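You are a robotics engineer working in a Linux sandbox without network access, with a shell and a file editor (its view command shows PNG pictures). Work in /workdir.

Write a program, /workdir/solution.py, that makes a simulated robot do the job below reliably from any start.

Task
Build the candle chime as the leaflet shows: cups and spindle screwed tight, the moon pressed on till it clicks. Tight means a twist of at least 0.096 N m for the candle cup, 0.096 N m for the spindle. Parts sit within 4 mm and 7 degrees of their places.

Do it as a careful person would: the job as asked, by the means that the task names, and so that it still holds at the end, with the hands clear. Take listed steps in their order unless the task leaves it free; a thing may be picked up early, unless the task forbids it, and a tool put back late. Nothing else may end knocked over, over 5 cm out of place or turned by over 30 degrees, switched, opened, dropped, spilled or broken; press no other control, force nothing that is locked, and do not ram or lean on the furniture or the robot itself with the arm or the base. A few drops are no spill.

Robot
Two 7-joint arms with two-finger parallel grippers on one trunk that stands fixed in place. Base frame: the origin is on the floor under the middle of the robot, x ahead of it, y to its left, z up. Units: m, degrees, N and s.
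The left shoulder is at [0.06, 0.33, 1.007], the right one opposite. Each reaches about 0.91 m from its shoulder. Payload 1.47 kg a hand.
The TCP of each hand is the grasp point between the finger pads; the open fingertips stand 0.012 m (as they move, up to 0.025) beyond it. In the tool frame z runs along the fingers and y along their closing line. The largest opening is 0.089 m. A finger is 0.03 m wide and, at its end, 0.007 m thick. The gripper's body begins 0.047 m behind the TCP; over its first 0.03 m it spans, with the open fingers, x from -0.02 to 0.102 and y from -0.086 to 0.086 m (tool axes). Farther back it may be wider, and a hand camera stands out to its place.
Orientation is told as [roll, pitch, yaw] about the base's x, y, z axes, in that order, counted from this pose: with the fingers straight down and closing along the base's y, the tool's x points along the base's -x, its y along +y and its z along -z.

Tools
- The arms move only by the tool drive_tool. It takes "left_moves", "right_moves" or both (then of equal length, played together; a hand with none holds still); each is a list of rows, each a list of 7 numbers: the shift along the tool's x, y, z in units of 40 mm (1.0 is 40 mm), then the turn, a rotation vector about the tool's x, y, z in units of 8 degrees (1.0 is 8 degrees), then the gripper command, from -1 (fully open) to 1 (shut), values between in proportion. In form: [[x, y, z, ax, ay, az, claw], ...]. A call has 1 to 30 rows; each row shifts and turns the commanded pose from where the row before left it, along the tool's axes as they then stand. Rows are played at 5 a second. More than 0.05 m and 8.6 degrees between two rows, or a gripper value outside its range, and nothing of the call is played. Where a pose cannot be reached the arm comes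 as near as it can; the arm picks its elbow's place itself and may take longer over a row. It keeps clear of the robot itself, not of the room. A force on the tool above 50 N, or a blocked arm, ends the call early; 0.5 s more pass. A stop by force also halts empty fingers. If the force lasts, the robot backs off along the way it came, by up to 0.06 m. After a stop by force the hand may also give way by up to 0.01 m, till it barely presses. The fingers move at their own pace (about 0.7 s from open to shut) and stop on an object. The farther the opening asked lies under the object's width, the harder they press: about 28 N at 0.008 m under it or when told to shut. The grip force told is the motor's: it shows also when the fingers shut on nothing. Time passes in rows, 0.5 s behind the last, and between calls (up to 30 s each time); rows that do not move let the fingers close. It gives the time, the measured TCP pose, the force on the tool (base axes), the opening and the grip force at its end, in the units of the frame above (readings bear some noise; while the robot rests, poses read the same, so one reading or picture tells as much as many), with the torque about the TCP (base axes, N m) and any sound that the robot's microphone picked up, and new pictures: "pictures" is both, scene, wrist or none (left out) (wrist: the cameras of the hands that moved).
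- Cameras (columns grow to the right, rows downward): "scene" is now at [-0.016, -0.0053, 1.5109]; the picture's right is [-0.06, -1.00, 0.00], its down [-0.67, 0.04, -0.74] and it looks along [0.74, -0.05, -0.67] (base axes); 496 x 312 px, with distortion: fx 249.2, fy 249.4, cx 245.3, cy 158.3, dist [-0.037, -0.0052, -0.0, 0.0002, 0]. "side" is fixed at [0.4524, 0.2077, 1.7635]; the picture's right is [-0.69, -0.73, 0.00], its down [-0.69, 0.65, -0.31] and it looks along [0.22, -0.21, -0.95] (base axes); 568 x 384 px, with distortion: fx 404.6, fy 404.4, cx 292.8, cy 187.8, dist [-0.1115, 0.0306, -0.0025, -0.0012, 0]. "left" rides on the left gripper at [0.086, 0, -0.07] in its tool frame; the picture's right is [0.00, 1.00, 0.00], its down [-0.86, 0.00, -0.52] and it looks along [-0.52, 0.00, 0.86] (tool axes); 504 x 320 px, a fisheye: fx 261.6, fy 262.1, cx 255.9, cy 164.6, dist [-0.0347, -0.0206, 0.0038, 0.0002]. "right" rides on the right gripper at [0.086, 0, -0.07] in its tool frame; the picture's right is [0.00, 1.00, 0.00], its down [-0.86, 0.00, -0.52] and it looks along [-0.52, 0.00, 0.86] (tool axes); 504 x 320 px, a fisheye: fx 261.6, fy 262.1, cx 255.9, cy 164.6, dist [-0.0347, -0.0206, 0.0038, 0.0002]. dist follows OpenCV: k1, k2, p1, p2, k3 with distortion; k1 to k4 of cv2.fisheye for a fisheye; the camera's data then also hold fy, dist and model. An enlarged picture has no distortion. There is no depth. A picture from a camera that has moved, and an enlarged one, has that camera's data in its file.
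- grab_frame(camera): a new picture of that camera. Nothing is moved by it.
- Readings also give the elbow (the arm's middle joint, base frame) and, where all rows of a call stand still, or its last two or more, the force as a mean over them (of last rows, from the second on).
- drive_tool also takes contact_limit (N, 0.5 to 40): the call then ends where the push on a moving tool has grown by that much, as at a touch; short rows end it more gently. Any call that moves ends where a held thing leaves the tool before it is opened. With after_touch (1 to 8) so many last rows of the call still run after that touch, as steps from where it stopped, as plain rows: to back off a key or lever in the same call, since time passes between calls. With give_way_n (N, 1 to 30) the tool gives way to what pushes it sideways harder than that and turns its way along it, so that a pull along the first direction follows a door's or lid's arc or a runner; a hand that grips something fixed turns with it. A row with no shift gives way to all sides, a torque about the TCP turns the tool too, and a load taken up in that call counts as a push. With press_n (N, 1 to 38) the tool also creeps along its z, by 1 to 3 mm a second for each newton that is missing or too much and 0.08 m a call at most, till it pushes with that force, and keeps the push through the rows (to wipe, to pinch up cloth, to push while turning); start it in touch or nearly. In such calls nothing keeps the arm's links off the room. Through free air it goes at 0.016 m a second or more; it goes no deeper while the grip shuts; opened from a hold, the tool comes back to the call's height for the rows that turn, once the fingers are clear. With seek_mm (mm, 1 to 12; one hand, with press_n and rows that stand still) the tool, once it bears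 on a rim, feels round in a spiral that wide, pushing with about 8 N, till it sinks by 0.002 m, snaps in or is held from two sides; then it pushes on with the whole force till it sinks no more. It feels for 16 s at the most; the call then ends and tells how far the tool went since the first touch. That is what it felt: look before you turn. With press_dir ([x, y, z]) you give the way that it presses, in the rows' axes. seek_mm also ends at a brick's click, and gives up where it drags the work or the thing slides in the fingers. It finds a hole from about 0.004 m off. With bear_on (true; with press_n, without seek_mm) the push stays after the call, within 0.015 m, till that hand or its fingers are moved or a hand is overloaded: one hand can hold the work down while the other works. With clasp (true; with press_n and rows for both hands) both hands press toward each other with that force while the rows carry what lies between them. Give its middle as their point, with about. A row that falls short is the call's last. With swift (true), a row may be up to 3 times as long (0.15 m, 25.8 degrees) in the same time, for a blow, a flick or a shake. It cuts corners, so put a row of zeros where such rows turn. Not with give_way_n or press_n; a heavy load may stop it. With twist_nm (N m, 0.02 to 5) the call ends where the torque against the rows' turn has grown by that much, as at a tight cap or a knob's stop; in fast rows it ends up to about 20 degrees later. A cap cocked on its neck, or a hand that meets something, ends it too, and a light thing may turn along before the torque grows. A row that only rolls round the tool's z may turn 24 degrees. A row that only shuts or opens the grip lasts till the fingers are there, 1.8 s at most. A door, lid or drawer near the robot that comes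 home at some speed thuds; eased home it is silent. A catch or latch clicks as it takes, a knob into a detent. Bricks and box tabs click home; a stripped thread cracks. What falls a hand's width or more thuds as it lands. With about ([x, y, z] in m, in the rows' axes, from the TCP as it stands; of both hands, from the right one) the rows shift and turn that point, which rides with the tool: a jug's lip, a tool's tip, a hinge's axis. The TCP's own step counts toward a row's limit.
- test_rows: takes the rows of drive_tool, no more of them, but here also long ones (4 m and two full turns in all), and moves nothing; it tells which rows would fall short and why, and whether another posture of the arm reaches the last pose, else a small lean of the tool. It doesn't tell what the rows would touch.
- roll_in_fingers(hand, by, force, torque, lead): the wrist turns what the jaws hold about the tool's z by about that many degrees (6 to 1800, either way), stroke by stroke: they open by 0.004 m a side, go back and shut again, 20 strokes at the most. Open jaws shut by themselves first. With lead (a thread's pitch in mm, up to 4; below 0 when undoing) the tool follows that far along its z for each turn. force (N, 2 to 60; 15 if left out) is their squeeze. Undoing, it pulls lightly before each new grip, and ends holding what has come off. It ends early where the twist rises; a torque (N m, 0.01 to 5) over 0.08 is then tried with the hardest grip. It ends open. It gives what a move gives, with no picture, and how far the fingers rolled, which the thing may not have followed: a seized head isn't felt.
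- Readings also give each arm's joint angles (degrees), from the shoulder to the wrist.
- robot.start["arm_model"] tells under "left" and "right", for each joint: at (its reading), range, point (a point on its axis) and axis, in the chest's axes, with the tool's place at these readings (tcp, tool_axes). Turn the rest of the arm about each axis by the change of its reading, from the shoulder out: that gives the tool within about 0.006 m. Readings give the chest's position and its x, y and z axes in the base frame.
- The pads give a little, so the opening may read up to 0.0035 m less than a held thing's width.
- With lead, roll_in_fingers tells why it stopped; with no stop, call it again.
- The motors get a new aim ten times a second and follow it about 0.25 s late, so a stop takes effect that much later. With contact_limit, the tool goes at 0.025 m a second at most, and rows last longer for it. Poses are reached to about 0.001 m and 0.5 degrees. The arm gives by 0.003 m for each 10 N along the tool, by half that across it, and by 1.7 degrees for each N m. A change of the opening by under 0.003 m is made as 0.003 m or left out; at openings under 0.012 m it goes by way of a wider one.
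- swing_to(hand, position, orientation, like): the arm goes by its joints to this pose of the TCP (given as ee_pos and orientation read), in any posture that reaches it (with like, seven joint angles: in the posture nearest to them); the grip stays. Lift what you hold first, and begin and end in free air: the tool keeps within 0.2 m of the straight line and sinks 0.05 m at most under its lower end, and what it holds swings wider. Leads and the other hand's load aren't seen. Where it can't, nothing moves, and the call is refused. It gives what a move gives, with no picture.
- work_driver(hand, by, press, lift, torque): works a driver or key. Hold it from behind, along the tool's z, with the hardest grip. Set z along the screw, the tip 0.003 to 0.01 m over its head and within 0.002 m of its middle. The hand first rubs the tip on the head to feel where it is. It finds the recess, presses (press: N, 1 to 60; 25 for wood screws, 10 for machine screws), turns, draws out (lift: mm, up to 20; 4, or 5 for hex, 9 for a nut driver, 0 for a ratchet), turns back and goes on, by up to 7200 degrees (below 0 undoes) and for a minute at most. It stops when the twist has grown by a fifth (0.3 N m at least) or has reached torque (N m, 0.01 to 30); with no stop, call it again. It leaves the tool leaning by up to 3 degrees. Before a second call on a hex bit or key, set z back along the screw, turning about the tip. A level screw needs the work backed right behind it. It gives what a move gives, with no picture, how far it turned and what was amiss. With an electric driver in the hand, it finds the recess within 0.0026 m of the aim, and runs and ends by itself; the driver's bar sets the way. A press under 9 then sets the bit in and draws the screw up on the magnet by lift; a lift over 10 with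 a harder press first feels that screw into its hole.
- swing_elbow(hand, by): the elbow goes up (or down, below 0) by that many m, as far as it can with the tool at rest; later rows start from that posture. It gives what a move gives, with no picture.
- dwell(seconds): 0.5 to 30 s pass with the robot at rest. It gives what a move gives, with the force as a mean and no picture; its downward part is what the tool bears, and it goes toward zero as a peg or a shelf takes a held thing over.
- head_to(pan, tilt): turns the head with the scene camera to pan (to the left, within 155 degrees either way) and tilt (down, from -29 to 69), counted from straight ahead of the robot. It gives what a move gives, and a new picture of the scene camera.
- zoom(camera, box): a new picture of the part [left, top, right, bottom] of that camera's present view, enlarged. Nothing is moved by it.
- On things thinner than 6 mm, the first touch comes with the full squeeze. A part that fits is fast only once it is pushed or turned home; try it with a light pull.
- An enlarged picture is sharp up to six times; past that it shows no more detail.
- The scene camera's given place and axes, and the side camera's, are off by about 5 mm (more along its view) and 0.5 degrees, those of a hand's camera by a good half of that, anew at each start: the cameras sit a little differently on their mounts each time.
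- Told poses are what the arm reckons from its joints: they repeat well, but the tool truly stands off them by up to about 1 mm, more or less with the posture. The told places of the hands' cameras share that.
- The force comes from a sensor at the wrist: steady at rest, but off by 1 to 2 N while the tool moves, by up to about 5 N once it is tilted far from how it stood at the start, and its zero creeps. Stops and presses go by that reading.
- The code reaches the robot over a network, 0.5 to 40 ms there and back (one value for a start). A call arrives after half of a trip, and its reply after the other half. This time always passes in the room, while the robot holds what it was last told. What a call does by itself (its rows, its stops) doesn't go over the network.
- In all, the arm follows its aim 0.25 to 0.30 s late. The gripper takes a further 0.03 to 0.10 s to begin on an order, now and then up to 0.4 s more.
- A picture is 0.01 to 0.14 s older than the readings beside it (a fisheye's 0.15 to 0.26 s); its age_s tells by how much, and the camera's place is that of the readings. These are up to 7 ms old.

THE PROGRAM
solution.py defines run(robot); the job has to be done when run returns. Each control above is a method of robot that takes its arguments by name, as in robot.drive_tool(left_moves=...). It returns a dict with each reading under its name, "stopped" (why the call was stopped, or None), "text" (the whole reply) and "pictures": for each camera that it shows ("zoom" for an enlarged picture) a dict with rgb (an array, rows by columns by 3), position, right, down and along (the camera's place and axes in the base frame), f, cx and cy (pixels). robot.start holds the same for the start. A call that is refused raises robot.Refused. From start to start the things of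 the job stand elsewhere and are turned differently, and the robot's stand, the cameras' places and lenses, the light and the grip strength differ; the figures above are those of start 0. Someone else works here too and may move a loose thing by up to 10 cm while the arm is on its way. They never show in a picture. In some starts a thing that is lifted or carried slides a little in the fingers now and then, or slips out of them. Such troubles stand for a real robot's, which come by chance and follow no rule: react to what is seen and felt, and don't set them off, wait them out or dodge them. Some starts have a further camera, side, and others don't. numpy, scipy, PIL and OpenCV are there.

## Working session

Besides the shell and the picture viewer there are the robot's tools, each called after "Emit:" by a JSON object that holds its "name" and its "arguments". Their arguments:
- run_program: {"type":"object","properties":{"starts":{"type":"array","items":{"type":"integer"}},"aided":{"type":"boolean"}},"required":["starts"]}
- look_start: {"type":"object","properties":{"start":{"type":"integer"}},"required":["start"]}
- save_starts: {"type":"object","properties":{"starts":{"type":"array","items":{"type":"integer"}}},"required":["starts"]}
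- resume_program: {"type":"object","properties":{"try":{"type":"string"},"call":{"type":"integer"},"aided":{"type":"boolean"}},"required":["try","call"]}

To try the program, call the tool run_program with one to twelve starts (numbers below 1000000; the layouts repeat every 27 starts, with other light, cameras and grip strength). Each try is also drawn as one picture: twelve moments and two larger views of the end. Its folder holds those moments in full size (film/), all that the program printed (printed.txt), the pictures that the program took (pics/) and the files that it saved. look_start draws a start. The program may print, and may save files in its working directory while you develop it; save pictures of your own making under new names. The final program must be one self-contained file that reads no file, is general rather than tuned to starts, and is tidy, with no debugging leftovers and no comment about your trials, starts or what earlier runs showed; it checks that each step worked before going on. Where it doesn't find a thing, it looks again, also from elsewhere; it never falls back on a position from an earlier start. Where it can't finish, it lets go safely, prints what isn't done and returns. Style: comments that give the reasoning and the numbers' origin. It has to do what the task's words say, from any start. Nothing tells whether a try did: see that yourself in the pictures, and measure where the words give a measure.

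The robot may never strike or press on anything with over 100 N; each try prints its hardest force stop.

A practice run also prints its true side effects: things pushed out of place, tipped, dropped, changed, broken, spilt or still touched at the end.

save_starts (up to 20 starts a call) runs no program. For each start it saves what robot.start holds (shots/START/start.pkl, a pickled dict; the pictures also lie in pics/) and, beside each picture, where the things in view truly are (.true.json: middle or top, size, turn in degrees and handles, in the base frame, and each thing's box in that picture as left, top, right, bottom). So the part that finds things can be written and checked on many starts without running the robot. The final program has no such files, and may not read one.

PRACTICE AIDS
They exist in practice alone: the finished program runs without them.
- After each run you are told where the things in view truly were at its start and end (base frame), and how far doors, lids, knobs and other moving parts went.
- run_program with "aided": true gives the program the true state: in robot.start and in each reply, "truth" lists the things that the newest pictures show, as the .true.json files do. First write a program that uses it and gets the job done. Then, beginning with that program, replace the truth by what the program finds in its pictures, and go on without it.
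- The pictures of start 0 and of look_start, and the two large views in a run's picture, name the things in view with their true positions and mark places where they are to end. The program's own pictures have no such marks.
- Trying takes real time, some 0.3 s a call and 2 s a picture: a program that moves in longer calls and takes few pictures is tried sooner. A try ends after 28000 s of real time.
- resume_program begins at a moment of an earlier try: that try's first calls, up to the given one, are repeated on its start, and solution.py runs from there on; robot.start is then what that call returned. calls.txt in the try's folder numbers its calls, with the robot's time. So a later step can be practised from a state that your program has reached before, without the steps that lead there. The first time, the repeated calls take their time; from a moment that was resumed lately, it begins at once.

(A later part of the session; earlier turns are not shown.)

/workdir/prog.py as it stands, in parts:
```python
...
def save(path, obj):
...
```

View /workdir/o.png

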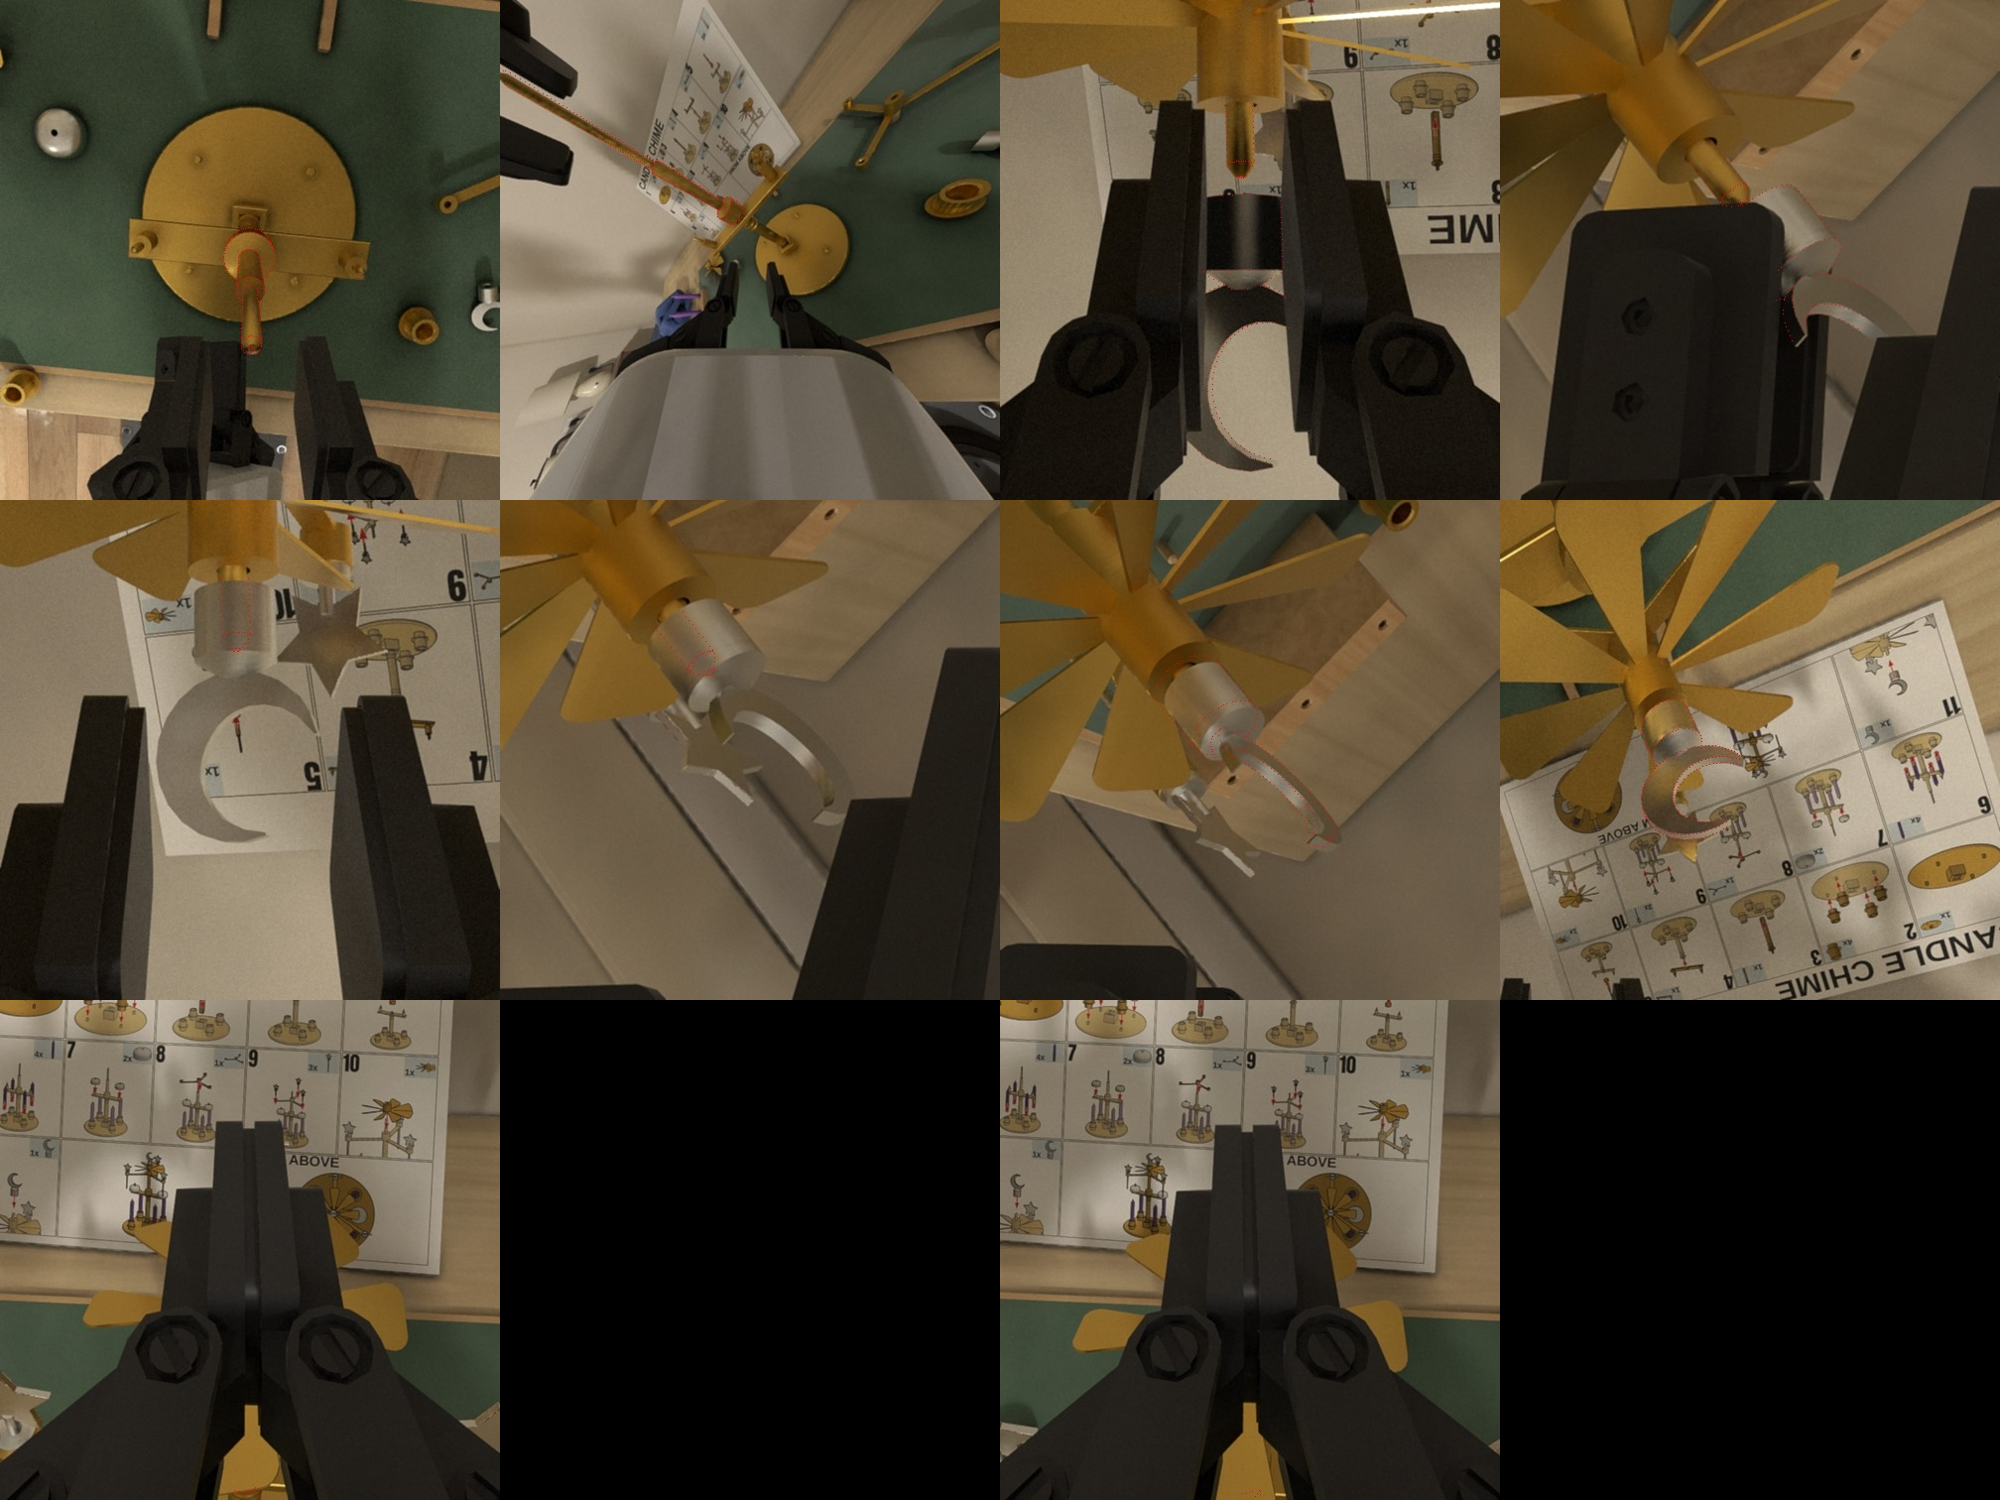

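```bash
cd /workdir/runs; grep -il "click\|sound" 023_start*/log.txt; grep -ih "click\|sound\|thud\|microph" 023_start*/log.txt | grep -v '^##' | cut -c1-60,130-400 | head -20; echo ---- 1; grep -n '^##' 023_start1/log.txt | cut -c1-250 | sed -n '/fit moon/,$p' | head -24; echo; echo ---- 5; tail -22 023_start5/log.txt | cut -c1-230
```

```text
023_start0/log.txt
023_start2/log.txt
---- 1
403:## ======== fit moon t 668.5 wall 1056
406:## recognise moon 0.27 [ 0.   -0.01  1.  ] 0.17 [0. 0. 1.]
407:## refind moon 0.8 [ 786.69 -369.63  769.56] tilt 0.5
408:## plan moon right w 14 cost 3.5 lean 26 head [-62.  68.] centre [0.  0.  8.3] op 26
414:## refind moon 0.77 [ 786.63 -369.89  769.15] tilt 0.3
423:## measure {'base': (0.7, 28), 'column': (0.0, 0), 'spindl': (0.66, 131), 'moon': (0.75, 478)} base [691.19 -39.62 749.65] 0.6 ('held', array([-0. ,  0.2, -0.4, -0.3,  0.5, -0.4]), np.float64(4.0)) obs [array([ 0.7, -0.2,  0.1])]
427:## measure {'base': (0.87, 27), 'column': (0.0, 0), 'spindl': (0.73, 95), 'moon': (0.73, 500)} base [691.39 -39.1  749.74] 0.5 ('held', array([-0. ,  0.2, -0.4, -0.3,  0.5, -0.4]), np.float64(4.0)) obs [array([0.5, 0.1, 0.1])]
431:## seated 2.7 4.0
435:## measure {'base': (0.87, 104), 'column': (0.0, 0), 'spindl': (0.34, 152)} base [691.16 -39.52 749.56] 0.3 obs [array([-0.8, -0.6, -0.4])]
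436:## check moon 0.52 [0.07 1.09 1.03] [  2.48   6.2  -48.26]
437:## TROUBLE the moon is not seen in its seat
442:## measure {'base': (0.98, 36), 'column': (0.74, 13), 'spindl': (0.52, 205)} base [690.85 -40.23 750.15] 0.4 obs [array([ 0.1, -0.8, -0.5])]
443:## check moon 0.77 [ 0.52 -1.8  -0.86] [  0.01  -0.01 -48.51]
444:## ======== align moon t 738.5 wall 1165
460:## plan moon right w 14 cost 0.4 lean 23 head [13. 63.] centre [0.  0.  7.3] op 30
464:## measure {'base': (0.89, 107), 'column': (0.0, 0), 'spindl': (0.73, 16), 'moon': (0.82, 223)} base [691.76 -40.14 749.41] -0.2 obs []
470:## measure {'base': (0.84, 110), 'column': (0.0, 0), 'spindl': (0.8, 20), 'moon': (0.77, 233)} base [691.89 -39.98 749.45] -0.2 obs []
471:## ======== press moon t 778.6 wall 1222
477:## measure {'base': (0.0, 0), 'column': (0.0, 0), 'spindl': (0.0, 0), 'moon': (0.0, 0)} base [691.89 -39.98 749.45] -0.2 obs []
478:## TROUBLE the moon is no longer where it was seen
496:## measure {'base': (0.0, 0), 'column': (0.0, 0), 'spindl': (0.0, 0), 'moon': (0.0, 0)} base [692.48 -39.93 749.45] -0.1 obs []
497:## TROUBLE the moon is no longer where it was seen
516:## measure {'base': (0.0, 0), 'column': (0.0, 0), 'spindl': (0.0, 0), 'moon': (0.0, 0)} base [692.08 -40.2  749.45] 0.0 obs []
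517:## TROUBLE the moon is no longer where it was seen

---- 5
102 zoom {'camera': 'left', 'box': [116, 0, 224, 245]}
## measure {'base': (0.82, 498), 'column': (0.79, 273), 'spindl': (0.84, 397)} base [692.83 -38.99 750.5 ] -0.2 ('held', array([ 0.4,  0.1, -0.6, -0.2,  0.1,  0.2]), np.float64(0.0)) obs [array([ 1.3, -1.8, -0.2])]
103 t 232.2 r 7  p [0.6891, -0.037, 0.9292] F [0.03, -0.2, -0.77] T [0.08, 0.04, 0.04] w 0.0237 j [37, 33, -6, 88, -41, 44, 83]  
104 zoom {'camera': 'right', 'box': [204, 46, 315, 320]}
105 zoom {'camera': 'left', 'box': [116, 0, 224, 226]}
## measure {'base': (0.82, 479), 'column': (0.79, 255), 'spindl': (0.85, 396)} base [692.8  -39.18 750.44] -0.1 ('held', array([ 0.4,  0.1, -0.6, -0.2,  0.1,  0.1]), np.float64(0.0)) obs [array([ 1.2, -1.6, -0.3])]
106 t 233.8 r 3  p [0.6891, -0.037, 0.9292] F [0.04, -0.2, -0.74] T [0.07, 0.02, 0.03] w 0.0237 j [37, 33, -6, 88, -41, 44, 83]  
107 t 236.0 r 8 {'contact_limit': 3} p [0.6887, -0.0375, 0.922] F [-0.2, -0.4, 0.0] T [-0.02, 0.11, 0.01] w 0.0237 j [37, 33, -6, 88, -41, 44, 83]  
108 t 236.7 r 1 {'contact_limit': 3} p [0.6887, -0.0375, 0.922] F [-0.3, -0.6, 2.4] T [-0.02, 0.13, 0.01] w 0.0237 j [37, 33, -6, 88, -41, 44, 83]  
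## seated 6.5 6.5
109 t 239.4 r 10  p [0.6581, -0.0232, 0.9639] F [0.25, -0.33, 0.17] T [0.07, 0.07, 0.0] w 0.0388 j [40, 27, -5, 91, -40, 49, 83]  
110 zoom {'camera': 'right', 'box': [113, 35, 399, 320]}
111 zoom {'camera': 'left', 'box': [43, 0, 280, 228]}
## measure {'base': (0.82, 438), 'column': (0.61, 328)} base [692.53 -38.43 750.39] 0.0 obs [array([ 0.4, -2.2, -0.4])]
## check spindle 0.79 [1.45 0.38 5.95] [-0.07  0.65  0.  ]
## ======== screw spindle t 239.4 wall 393
## plan spindle right w 9.7 cost 1.4 lean 24 head [ 80. -31.] centre [ 0.   0.  61.1] op 23
## TROUBLE the left hand finds no free way (None)
## TROUBLE the left hand finds no free way (None)
## TROUBLE the left hand finds no free way (None)
## TROUBLE the left hand finds no free way (None)
## TROUBLE the left hand finds no free way (None)
```

```bash
cd /workdir/runs; grep -n '' 023_start2/log.txt | sed -n '38,135p' | grep -v zoom | cut -c1-235
```

```text
38:## ======== fit column t 56.9 wall 155
39:## plan column left w 15 cost 0.1 lean 17 head [-106.   19.] centre [ 0.   0.  78.6] op 31
40:38 t 88.1 l 1  p [0.5891, 0.3954, 1.0463] F [0.39, 0.03, -0.15] T [0.0, 0.03, 0.0] w 0.0304 j [-11, 10, 5, 91, -1, 78, -6]  
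41:39 t 92.1 l 17  p [0.6742, 0.2976, 0.888] F [0.47, 0.2, -0.14] T [-0.05, 0.02, 0.0] w 0.0304 j [-18, 38, 21, 79, 4, 70, -107]  
43:## refind column 0.59 [667.29 270.56 818.19] tilt 1.0
44:41 t 93.0 l 1  p [0.6741, 0.295, 0.8816] F [0.1, 0.1, -0.2] T [-0.03, 0.0, 0.0] w 0.0304 j [-17, 38, 20, 80, 3, 68, -107]  
45:42 t 96.0 l 12 {'contact_limit': 5} p [0.6706, 0.282, 0.8364] F [0.2, 0.2, 0.3] T [-0.02, 0.02, 0.0] w 0.0304 j [-16, 40, 20, 85, 3, 61, -107]  
46:43 t 97.2 l 1  p [0.6706, 0.2821, 0.8366] F [0.16, 0.35, 0.48] T [-0.03, 0.04, -0.01] w 0.0144 j [-16, 40, 20, 84, 3, 61, -107]  
47:44 t 98.9 l 6  p [0.6703, 0.282, 0.869] F [0.5, 0.1, -2.2] T [-0.01, 0.06, -0.01] w 0.0144 j [-16, 38, 21, 83, 3, 65, -106]  
48:45 t 103.2 r 11  p [0.6966, -0.1031, 0.8768] F [0.4, -0.5, -0.4] T [0.07, 0.03, 0.02] w 0.0888 j [-7, 46, 20, 78, 39, 59, 57]  
49:46 t 108.1 l 21  p [0.6808, 0.0067, 0.8785] F [0.58, -0.12, -2.4] T [-0.01, 0.03, 0.02] w 0.0144 j [24, 43, 10, 74, -25, 55, 63]  
52:## measure {'base': (0.79, 717), 'column': (0.63, 607)} base [691.37   9.31 748.66] -0.0 ('held', array([ 0.3,  0. ,  2.5, -0.1,  1.1,  0.3]), np.float64(-6.0)) obs [array([ 0.6,  0.7, -0.1])]
53:49 t 110.4 l 6  p [0.68, 0.0042, 0.8696] F [0.54, -0.11, -2.24] T [-0.01, 0.07, 0.02] w 0.0144 j [26, 46, 9, 70, -24, 58, 68]  
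56:## measure {'base': (0.79, 678), 'column': (0.6, 582)} base [691.44   9.45 748.95] -0.0 ('held', array([ 0.4, -0. ,  2.5,  0.2,  1.2, -0.3]), np.float64(5.7)) obs [array([ 0.3,  0.7, -0.3])]
57:52 t 112.2 l 3  p [0.68, 0.0042, 0.8697] F [0.59, -0.1, -2.18] T [0.0, 0.06, 0.02] w 0.0144 j [26, 46, 9, 70, -24, 58, 68]  
58:53 t 114.3 l 9 {'contact_limit': 3} p [0.6798, 0.0058, 0.866] F [0.8, -0.2, -1.3] T [-0.04, -0.01, 0.01] w 0.0144 j [23, 44, 11, 75, -25, 53, 60] stopped in row 8 (left hand): the force on the tool changed by as much as was asked; t
59:54 t 115.5 l 3  p [0.6799, 0.005, 0.8662] F [0.25, 0.34, -1.23] T [0.06, 0.06, 0.03] w 0.0144 j [23, 44, 11, 74, -25, 53, 60]  
60:## stall 21.3 [-0.34  0.44  0.95]
61:55 t 117.0 l 5 {'contact_limit': 3} p [0.6791, 0.0062, 0.8658] F [0.4, 1.8, -1.0] T [0.06, 0.0, 0.02] w 0.0144 j [22, 43, 12, 76, -25, 52, 57] stopped in row 5 (left hand): the force on the tool changed by as much as was asked; the 
62:56 t 118.2 l 3  p [0.6791, 0.0058, 0.8661] F [0.06, 1.6, -1.09] T [0.01, 0.03, 0.01] w 0.0144 j [22, 43, 12, 76, -25, 52, 57]  
63:## stall 21.3 [-0.53  1.7   1.09]
64:57 t 119.5 l 5 {'contact_limit': 3} p [0.6796, 0.0064, 0.8658] F [1.2, 0.3, -1.5] T [0.04, -0.02, 0.02] w 0.0144 j [22, 44, 12, 76, -25, 52, 56] stopped in row 4 (left hand): the force on the tool changed by as much as was asked; th
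65:58 t 120.7 l 3  p [0.6796, 0.0063, 0.8659] F [0.66, 0.23, -1.82] T [0.03, 0.05, 0.03] w 0.0144 j [22, 44, 12, 75, -25, 52, 56]  
66:## stall 21.0 [0.07 0.33 0.36]
67:59 t 121.9 l 5 {'contact_limit': 3} p [0.6799, 0.0058, 0.8659] F [0.5, 0.3, -1.4] T [0.05, 0.03, 0.02] w 0.0144 j [22, 44, 12, 75, -25, 52, 56] stopped in row 3 (left hand): the force on the tool changed by as much as was asked; the
68:60 t 123.1 l 3  p [0.6801, 0.0058, 0.8662] F [0.41, 0.1, -2.1] T [-0.01, 0.04, 0.0] w 0.0144 j [22, 44, 12, 75, -25, 52, 56]  
69:## stall 21.3 [-0.18  0.2   0.08]
70:61 t 124.5 l 5 {'contact_limit': 3} p [0.6796, 0.0061, 0.8659] F [0.7, 0.0, -1.5] T [-0.01, 0.04, 0.01] w 0.0144 j [22, 43, 12, 76, -25, 52, 56] stopped in row 4 (left hand): the force on the tool changed by as much as was asked; th
71:62 t 125.6 l 3  p [0.6797, 0.0062, 0.866] F [0.26, 0.0, -1.95] T [-0.01, 0.03, 0.02] w 0.0144 j [22, 43, 12, 76, -25, 52, 56]  
72:## stall 21.1 [-0.33  0.1   0.23]
73:63 t 128.0 l 9  p [0.68, 0.0059, 0.8815] F [-0.03, -0.03, -2.47] T [-0.01, -0.02, -0.01] w 0.0144 j [22, 42, 12, 75, -24, 54, 56]  
76:## measure {'base': (0.8, 737), 'column': (0.6, 663)} base [691.5    9.33 748.84] 0.0 ('held', array([ 0.8,  0. ,  2.6,  0.6,  1.2, -0.4]), np.float64(9.1)) obs [array([ 0.5,  0.5, -0.4])]
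77:66 t 130.6 l 7  p [0.6781, 0.0069, 0.87] F [0.48, -0.14, -2.08] T [0.01, 0.07, 0.01] w 0.0144 j [21, 42, 13, 78, -24, 50, 52]  
80:## measure {'base': (0.79, 677), 'column': (0.67, 676)} base [691.7    9.34 748.96] -0.1 ('held', array([ 0.5,  0.1,  2.5,  0.4,  0.8, -0.2]), np.float64(4.5)) obs [array([ 0.6,  0.6, -0.5])]
81:69 t 132.4 l 3  p [0.6781, 0.0069, 0.8699] F [0.39, -0.12, -2.11] T [0.03, 0.05, 0.02] w 0.0144 j [21, 42, 13, 78, -24, 50, 52]  
82:70 t 134.6 l 9 {'contact_limit': 3} p [0.6789, 0.0068, 0.8656] F [0.5, 0.0, -1.6] T [0.0, 0.02, 0.01] w 0.0144 j [22, 42, 12, 78, -25, 50, 56] stopped in row 8 (left hand): the force on the tool changed by as much as was asked; the 
83:71 t 135.7 l 3  p [0.679, 0.0068, 0.8658] F [0.33, -0.07, -2.07] T [-0.01, 0.05, 0.01] w 0.0144 j [22, 42, 12, 77, -25, 50, 57]  
84:## stall 21.0 [-0.06  0.05  0.04]
85:72 t 137.1 l 4 {'contact_limit': 3} p [0.6792, 0.0064, 0.8657] F [0.7, -0.3, -1.7] T [-0.01, 0.0, 0.02] w 0.0144 j [22, 43, 11, 77, -25, 51, 58] stopped in row 4 (left hand): the force on the tool changed by as much as was asked; th
86:73 t 138.2 l 3  p [0.6793, 0.0064, 0.8658] F [0.55, -0.19, -2.03] T [0.0, 0.05, 0.02] w 0.0144 j [22, 43, 11, 77, -25, 51, 58]  
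87:## stall 21.0 [ 0.16 -0.07  0.08]
88:74 t 139.6 l 4 {'contact_limit': 3} p [0.6784, 0.0058, 0.8659] F [1.4, -0.5, -1.3] T [0.0, 0.01, 0.02] w 0.0144 j [23, 43, 11, 76, -25, 52, 58] stopped in row 4 (left hand): the force on the tool changed by as much as was asked; the
89:75 t 140.8 l 3  p [0.6784, 0.0058, 0.866] F [0.97, -0.25, -1.78] T [0.01, 0.05, 0.02] w 0.0144 j [23, 43, 11, 76, -24, 52, 58]  
90:## stall 21.2 [ 0.58 -0.13  0.33]
91:76 t 142.1 l 5 {'contact_limit': 3} p [0.6782, 0.0064, 0.8657] F [0.4, -0.4, -1.6] T [-0.01, 0.01, 0.01] w 0.0144 j [23, 43, 11, 77, -24, 51, 58] stopped in row 4 (left hand): the force on the tool changed by as much as was asked; t
92:77 t 143.3 l 3  p [0.6783, 0.0062, 0.8657] F [0.32, -0.17, -1.92] T [0.01, 0.05, 0.02] w 0.0144 j [23, 43, 11, 77, -24, 51, 58]  
93:## stall 20.9 [-0.07 -0.05  0.19]
94:78 t 144.5 l 4 {'contact_limit': 3} p [0.6785, 0.0063, 0.8656] F [0.7, -0.4, -1.9] T [-0.01, 0.01, 0.02] w 0.0144 j [23, 43, 11, 77, -24, 51, 58] stopped in row 4 (left hand): the force on the tool changed by as much as was asked; t
95:79 t 145.7 l 3  p [0.6784, 0.0062, 0.866] F [0.35, -0.13, -2.22] T [0.0, 0.05, 0.01] w 0.0144 j [23, 42, 11, 77, -25, 51, 58]  
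96:## stall 21.3 [-0.04 -0.01 -0.11]
97:80 t 148.1 l 9  p [0.6783, 0.0066, 0.8815] F [0.12, -0.24, -2.13] T [0.02, 0.01, 0.03] w 0.0144 j [23, 42, 11, 76, -24, 52, 57]  
100:## measure {'base': (0.78, 741), 'column': (0.65, 646)} base [691.35   9.29 748.91] -0.2 ('held', array([0.4, 0. , 2.5, 0. , 1.3, 0.1]), np.float64(-1.8)) obs [array([ 0.5,  0.8, -0.5])]
101:83 t 150.5 l 6  p [0.6792, 0.0056, 0.87] F [0.27, -0.03, -2.24] T [-0.02, 0.03, 0.01] w 0.0144 j [25, 44, 10, 74, -24, 54, 64]  
104:## measure {'base': (0.79, 679), 'column': (0.65, 608)} base [691.61   9.46 749.07] -0.1 ('held', array([ 0.4,  0. ,  2.5, -0.2,  1.3,  0.6]), np.float64(-10.8)) obs [array([ 0.3,  0.5, -0.2])]
105:86 t 152.2 l 3  p [0.6792, 0.0056, 0.8699] F [0.24, -0.01, -2.19] T [-0.02, 0.02, 0.02] w 0.0144 j [25, 44, 10, 74, -24, 54, 64]  
106:87 t 154.4 l 9 {'contact_limit': 3} p [0.6802, 0.0039, 0.8665] F [0.0, -0.4, -1.4] T [-0.03, 0.04, 0.02] w 0.0144 j [27, 46, 8, 70, -23, 58, 70] stopped in row 8 (left hand): the force on the tool changed by as much as was asked; t
107:88 t 155.6 l 3  p [0.6797, 0.0039, 0.8662] F [0.78, -0.47, -1.34] T [-0.01, -0.04, 0.02] w 0.0144 j [27, 46, 7, 70, -23, 58, 71]  
108:## stall 21.3 [ 0.54 -0.46  0.85]
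109:89 t 156.9 l 5 {'contact_limit': 3} p [0.6799, 0.0029, 0.8659] F [0.5, -0.3, 0.6] T [-0.01, 0.01, 0.01] w 0.0144 j [27, 46, 7, 69, -23, 58, 72] stopped in row 4 (left hand): the force on the tool changed by as much as was asked; th
110:90 t 158.1 l 3  p [0.68, 0.0032, 0.8661] F [0.95, -1.42, 0.01] T [-0.17, -0.03, -0.01] w 0.0144 j [27, 47, 7, 69, -23, 59, 72]  
111:## stall 21.1 [ 0.71 -1.41  2.2 ]
112:91 t 159.5 l 4 {'contact_limit': 3} p [0.6804, 0.0034, 0.8662] F [0.9, -1.4, -1.0] T [-0.1, 0.01, 0.01] w 0.0144 j [27, 47, 7, 68, -23, 59, 72] stopped in row 4 (left hand): the force on the tool changed by as much as was asked; th
113:92 t 160.6 l 3  p [0.6804, 0.0034, 0.8663] F [0.61, -0.9, -1.7] T [-0.01, 0.05, 0.03] w 0.0144 j [28, 47, 7, 68, -23, 60, 72]  
114:## stall 21.3 [ 0.37 -0.89  0.49]
115:93 t 162.1 l 5 {'contact_limit': 3} p [0.6805, 0.0035, 0.8662] F [0.8, -0.9, -1.7] T [-0.09, 0.01, 0.0] w 0.0144 j [28, 47, 7, 68, -23, 59, 72] stopped in row 4 (left hand): the force on the tool changed by as much as was asked; th
116:94 t 163.2 l 3  p [0.6806, 0.0037, 0.8664] F [0.47, -0.79, -1.95] T [-0.04, 0.04, 0.01] w 0.0144 j [28, 47, 7, 68, -22, 60, 72]  
117:## stall 21.4 [ 0.23 -0.78  0.24]
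118:95 t 164.5 l 5 {'contact_limit': 3} p [0.6805, 0.0034, 0.8661] F [0.8, -0.6, -1.7] T [-0.06, 0.0, 0.01] w 0.0144 j [28, 47, 7, 68, -23, 60, 72] stopped in row 4 (left hand): the force on the tool changed by as much as was asked; th
119:96 t 165.7 l 3  p [0.6805, 0.0038, 0.8662] F [0.33, -1.36, -0.78] T [-0.15, 0.02, 0.0] w 0.0144 j [28, 47, 7, 68, -22, 59, 72]  
120:## stall 21.2 [ 0.09 -1.35  1.41]
121:97 t 168.1 l 9  p [0.6803, 0.0036, 0.8814] F [0.28, -0.19, -2.23] T [0.0, 0.04, 0.02] w 0.0144 j [28, 46, 7, 67, -22, 62, 72]  
122:## TROUBLE the column does not go into its seat
123:98 t 171.7 r 11  p [0.5912, -0.395, 1.0466] F [0.3, -0.3, -0.4] T [0.04, 0.04, 0.0] w 0.0888 j [-18, 11, 12, 90, -2, 79, -5]  
124:99 t 174.9 l 6  p [0.5803, -0.1099, 0.8669] F [0.5, 0.3, -2.3] T [-0.06, 0.06, 0.01] w 0.0144 j [33, 40, 14, 81, -26, 51, 58]  
125:100 t 177.7 l 11 {'contact_limit': 3} p [0.5809, -0.1117, 0.8369] F [0.2, -0.1, -1.1] T [0.0, 0.02, 0.02] w 0.0144 j [33, 42, 13, 83, -27, 46, 59]  
126:101 t 180.5 l 10  p [0.5647, -0.1116, 0.8893] F [0.2, -0.18, -0.42] T [0.02, 0.0, 0.01] w 0.0312 j [33, 36, 14, 85, -25, 51, 58]  
127:102 t 183.0 l 8  p [0.6717, 0.0408, 0.8459] F [0.21, 0.14, 0.22] T [-0.01, -0.01, 0.01] w 0.0312 j [-6, 46, 32, 85, 7, 44, 27]  
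129:104 t 186.7 r 14  p [0.6568, -0.053, 0.9105] F [0.81, -0.4, -0.69] T [0.13, 0.02, 0.01] w 0.0888 j [-7, 42, 23, 83, 47, 64, 52]  
131:## measure {'base': (0.79, 877)} base [691.94  10.3  748.82] 0.1 obs [array([0.2, 0.1, 0.7])]
132:## check column 0.34 [-0.58  0.42 -3.99] [ 1.99  3.02 -1.17]
133:106 t 190.7 l 11  p [0.5895, 0.3951, 1.0474] F [0.4, -0.1, -0.1] T [-0.01, 0.03, 0.01] w 0.0312 j [-27, 12, 23, 90, -4, 79, -4]  
134:107 t 193.7 r 11  p [0.5887, -0.3966, 1.0473] F [0.1, -0.5, -0.4] T [0.05, 0.01, -0.01] w 0.0888 j [-18, 11, 12, 91, -2, 78, -6]  
```

```bash
cd /workdir/runs/023_start2; cat > /workdir/m2.py <<'E'
import sys
from PIL import Image
fs=sys.argv[1:]; ims=[Image.open(f) for f in fs]
o=Image.new('RGB',(2016,504*((len(fs)+1)//2)))
for k,i in enumerate(ims):
    s=min(1008/i.width,504/i.height); o.paste(i.resize((int(i.width*s),int(i.height*s))),(k%2*1008,k//2*504))
o.save('/workdir/o.png')
E
python /workdir/m2.py v0040_refind.jpg v0051_measure.jpg v0068_measure.jpg v0105_check.jpg; grep -n '^##' log.txt | cut -c1-250 | sed -n '/TROUBLE the column does not/,/fit spindle/p'
```

```text
122:## TROUBLE the column does not go into its seat
131:## measure {'base': (0.79, 877)} base [691.94  10.3  748.82] 0.1 obs [array([0.2, 0.1, 0.7])]
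132:## check column 0.34 [-0.58  0.42 -3.99] [ 1.99  3.02 -1.17]
148:## plan column left w 15 cost 0.2 lean 29 head [19. 20.] centre [ 0.   0.  80.5] op 29
152:## refind column 0.24 [695.59   7.19 819.4 ] tilt 4.3
153:## TROUBLE the column is no longer where it was seen
170:## recognise column 0.32 [ 1.   -0.04  0.04] 0.31 [ 1.   -0.04  0.04]
171:## refind column 0.78 [ 653.94 -120.67  755.77] tilt 87.7
172:## plan column right w 15 cost 4.1 lean 82 head [-2. -1.] centre [ 0.   0.  70.6] op 30
176:## refind column 0.73 [ 654.06 -120.84  756.45] tilt 87.9
186:## measure {'base': (0.81, 672), 'column': (0.78, 800)} base [692.13  10.44 748.78] 0.3 ('held', array([ 1. ,  0.4,  0.5,  0.4,  0.1, -0.5]), np.float64(8.0)) obs [array([ 0.8, -0.5, -0.6])]
190:## measure {'base': (0.82, 592), 'column': (0.81, 797)} base [692.13  10.26 748.65] 0.3 ('held', array([ 1. ,  0.3,  0.4,  0.4,  0.1, -0.4]), np.float64(8.1)) obs [array([ 0.7, -0.5, -0.4])]
195:## seated 4.4 4.0
199:## measure {'base': (0.75, 819)} base [691.82   9.81 748.7 ] -0.3 obs [array([-0.1, -0.2,  0.7])]
200:## check column 0.81 [-0.17 -0.08 -0.25] [-0.01  0.02  2.47]
201:## ======== fit bell bar t 295.6 wall 447
204:## recognise bell bar 0.4 [-0.01  0.    1.  ] 0.4 [-0.01 -0.    1.  ]
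205:## refind bell bar 0.82 [836.47   8.48 774.68] tilt 0.5
206:## plan bell bar left w 10 cost 4.3 lean -36 head [-177. -178.] centre [52.   0.  18.1] op 22
211:## refind bell bar 0.83 [836.57   9.26 776.31] tilt 0.4
218:## TROUBLE the bell bar has left the fingers
237:## recognise bell bar 0.41 [ 0.   -0.01  1.  ] 0.42 [-0.   -0.01  1.  ]
238:## refind bell bar 0.82 [802.75  56.63 765.18] tilt 0.5
239:## plan bell bar left w 10 cost 0.7 lean 26 head [ 0. -0.] centre [52.   0.  15.6] op 26
243:## refind bell bar 0.81 [802.96  56.77 764.9 ] tilt 0.6
252:## measure {'base': (0.81, 323), 'column': (0.76, 208), 'bell b': (0.76, 655)} base [691.72  10.28 748.78] 0.7 ('held', array([ 0.3, -0.1,  0.1,  0.3, -0.1,  0.1]), np.float64(-0.1)) obs [array([-0.6,  0.4, -0.8])]
256:## measure {'base': (0.82, 380), 'column': (0.73, 175), 'bell b': (0.75, 704)} base [691.74   9.78 749.15] 0.4 ('held', array([ 0.3, -0.1,  0.3,  0.3, -0.4,  0.1]), np.float64(-0.1)) obs [array([-0.7,  0.5, -1. ])]
261:## seated -0.5 0.0
265:## measure {'base': (0.74, 621), 'column': (0.45, 378)} base [691.73  10.04 749.4 ] 0.5 obs [array([-0.3,  0.3, -1.4])]
266:## check bell bar 0.78 [-0.27 -0.33 -0.43] [-0.07 -0.34 -0.65]
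267:## ======== fit spindle t 422.3 wall 607
```

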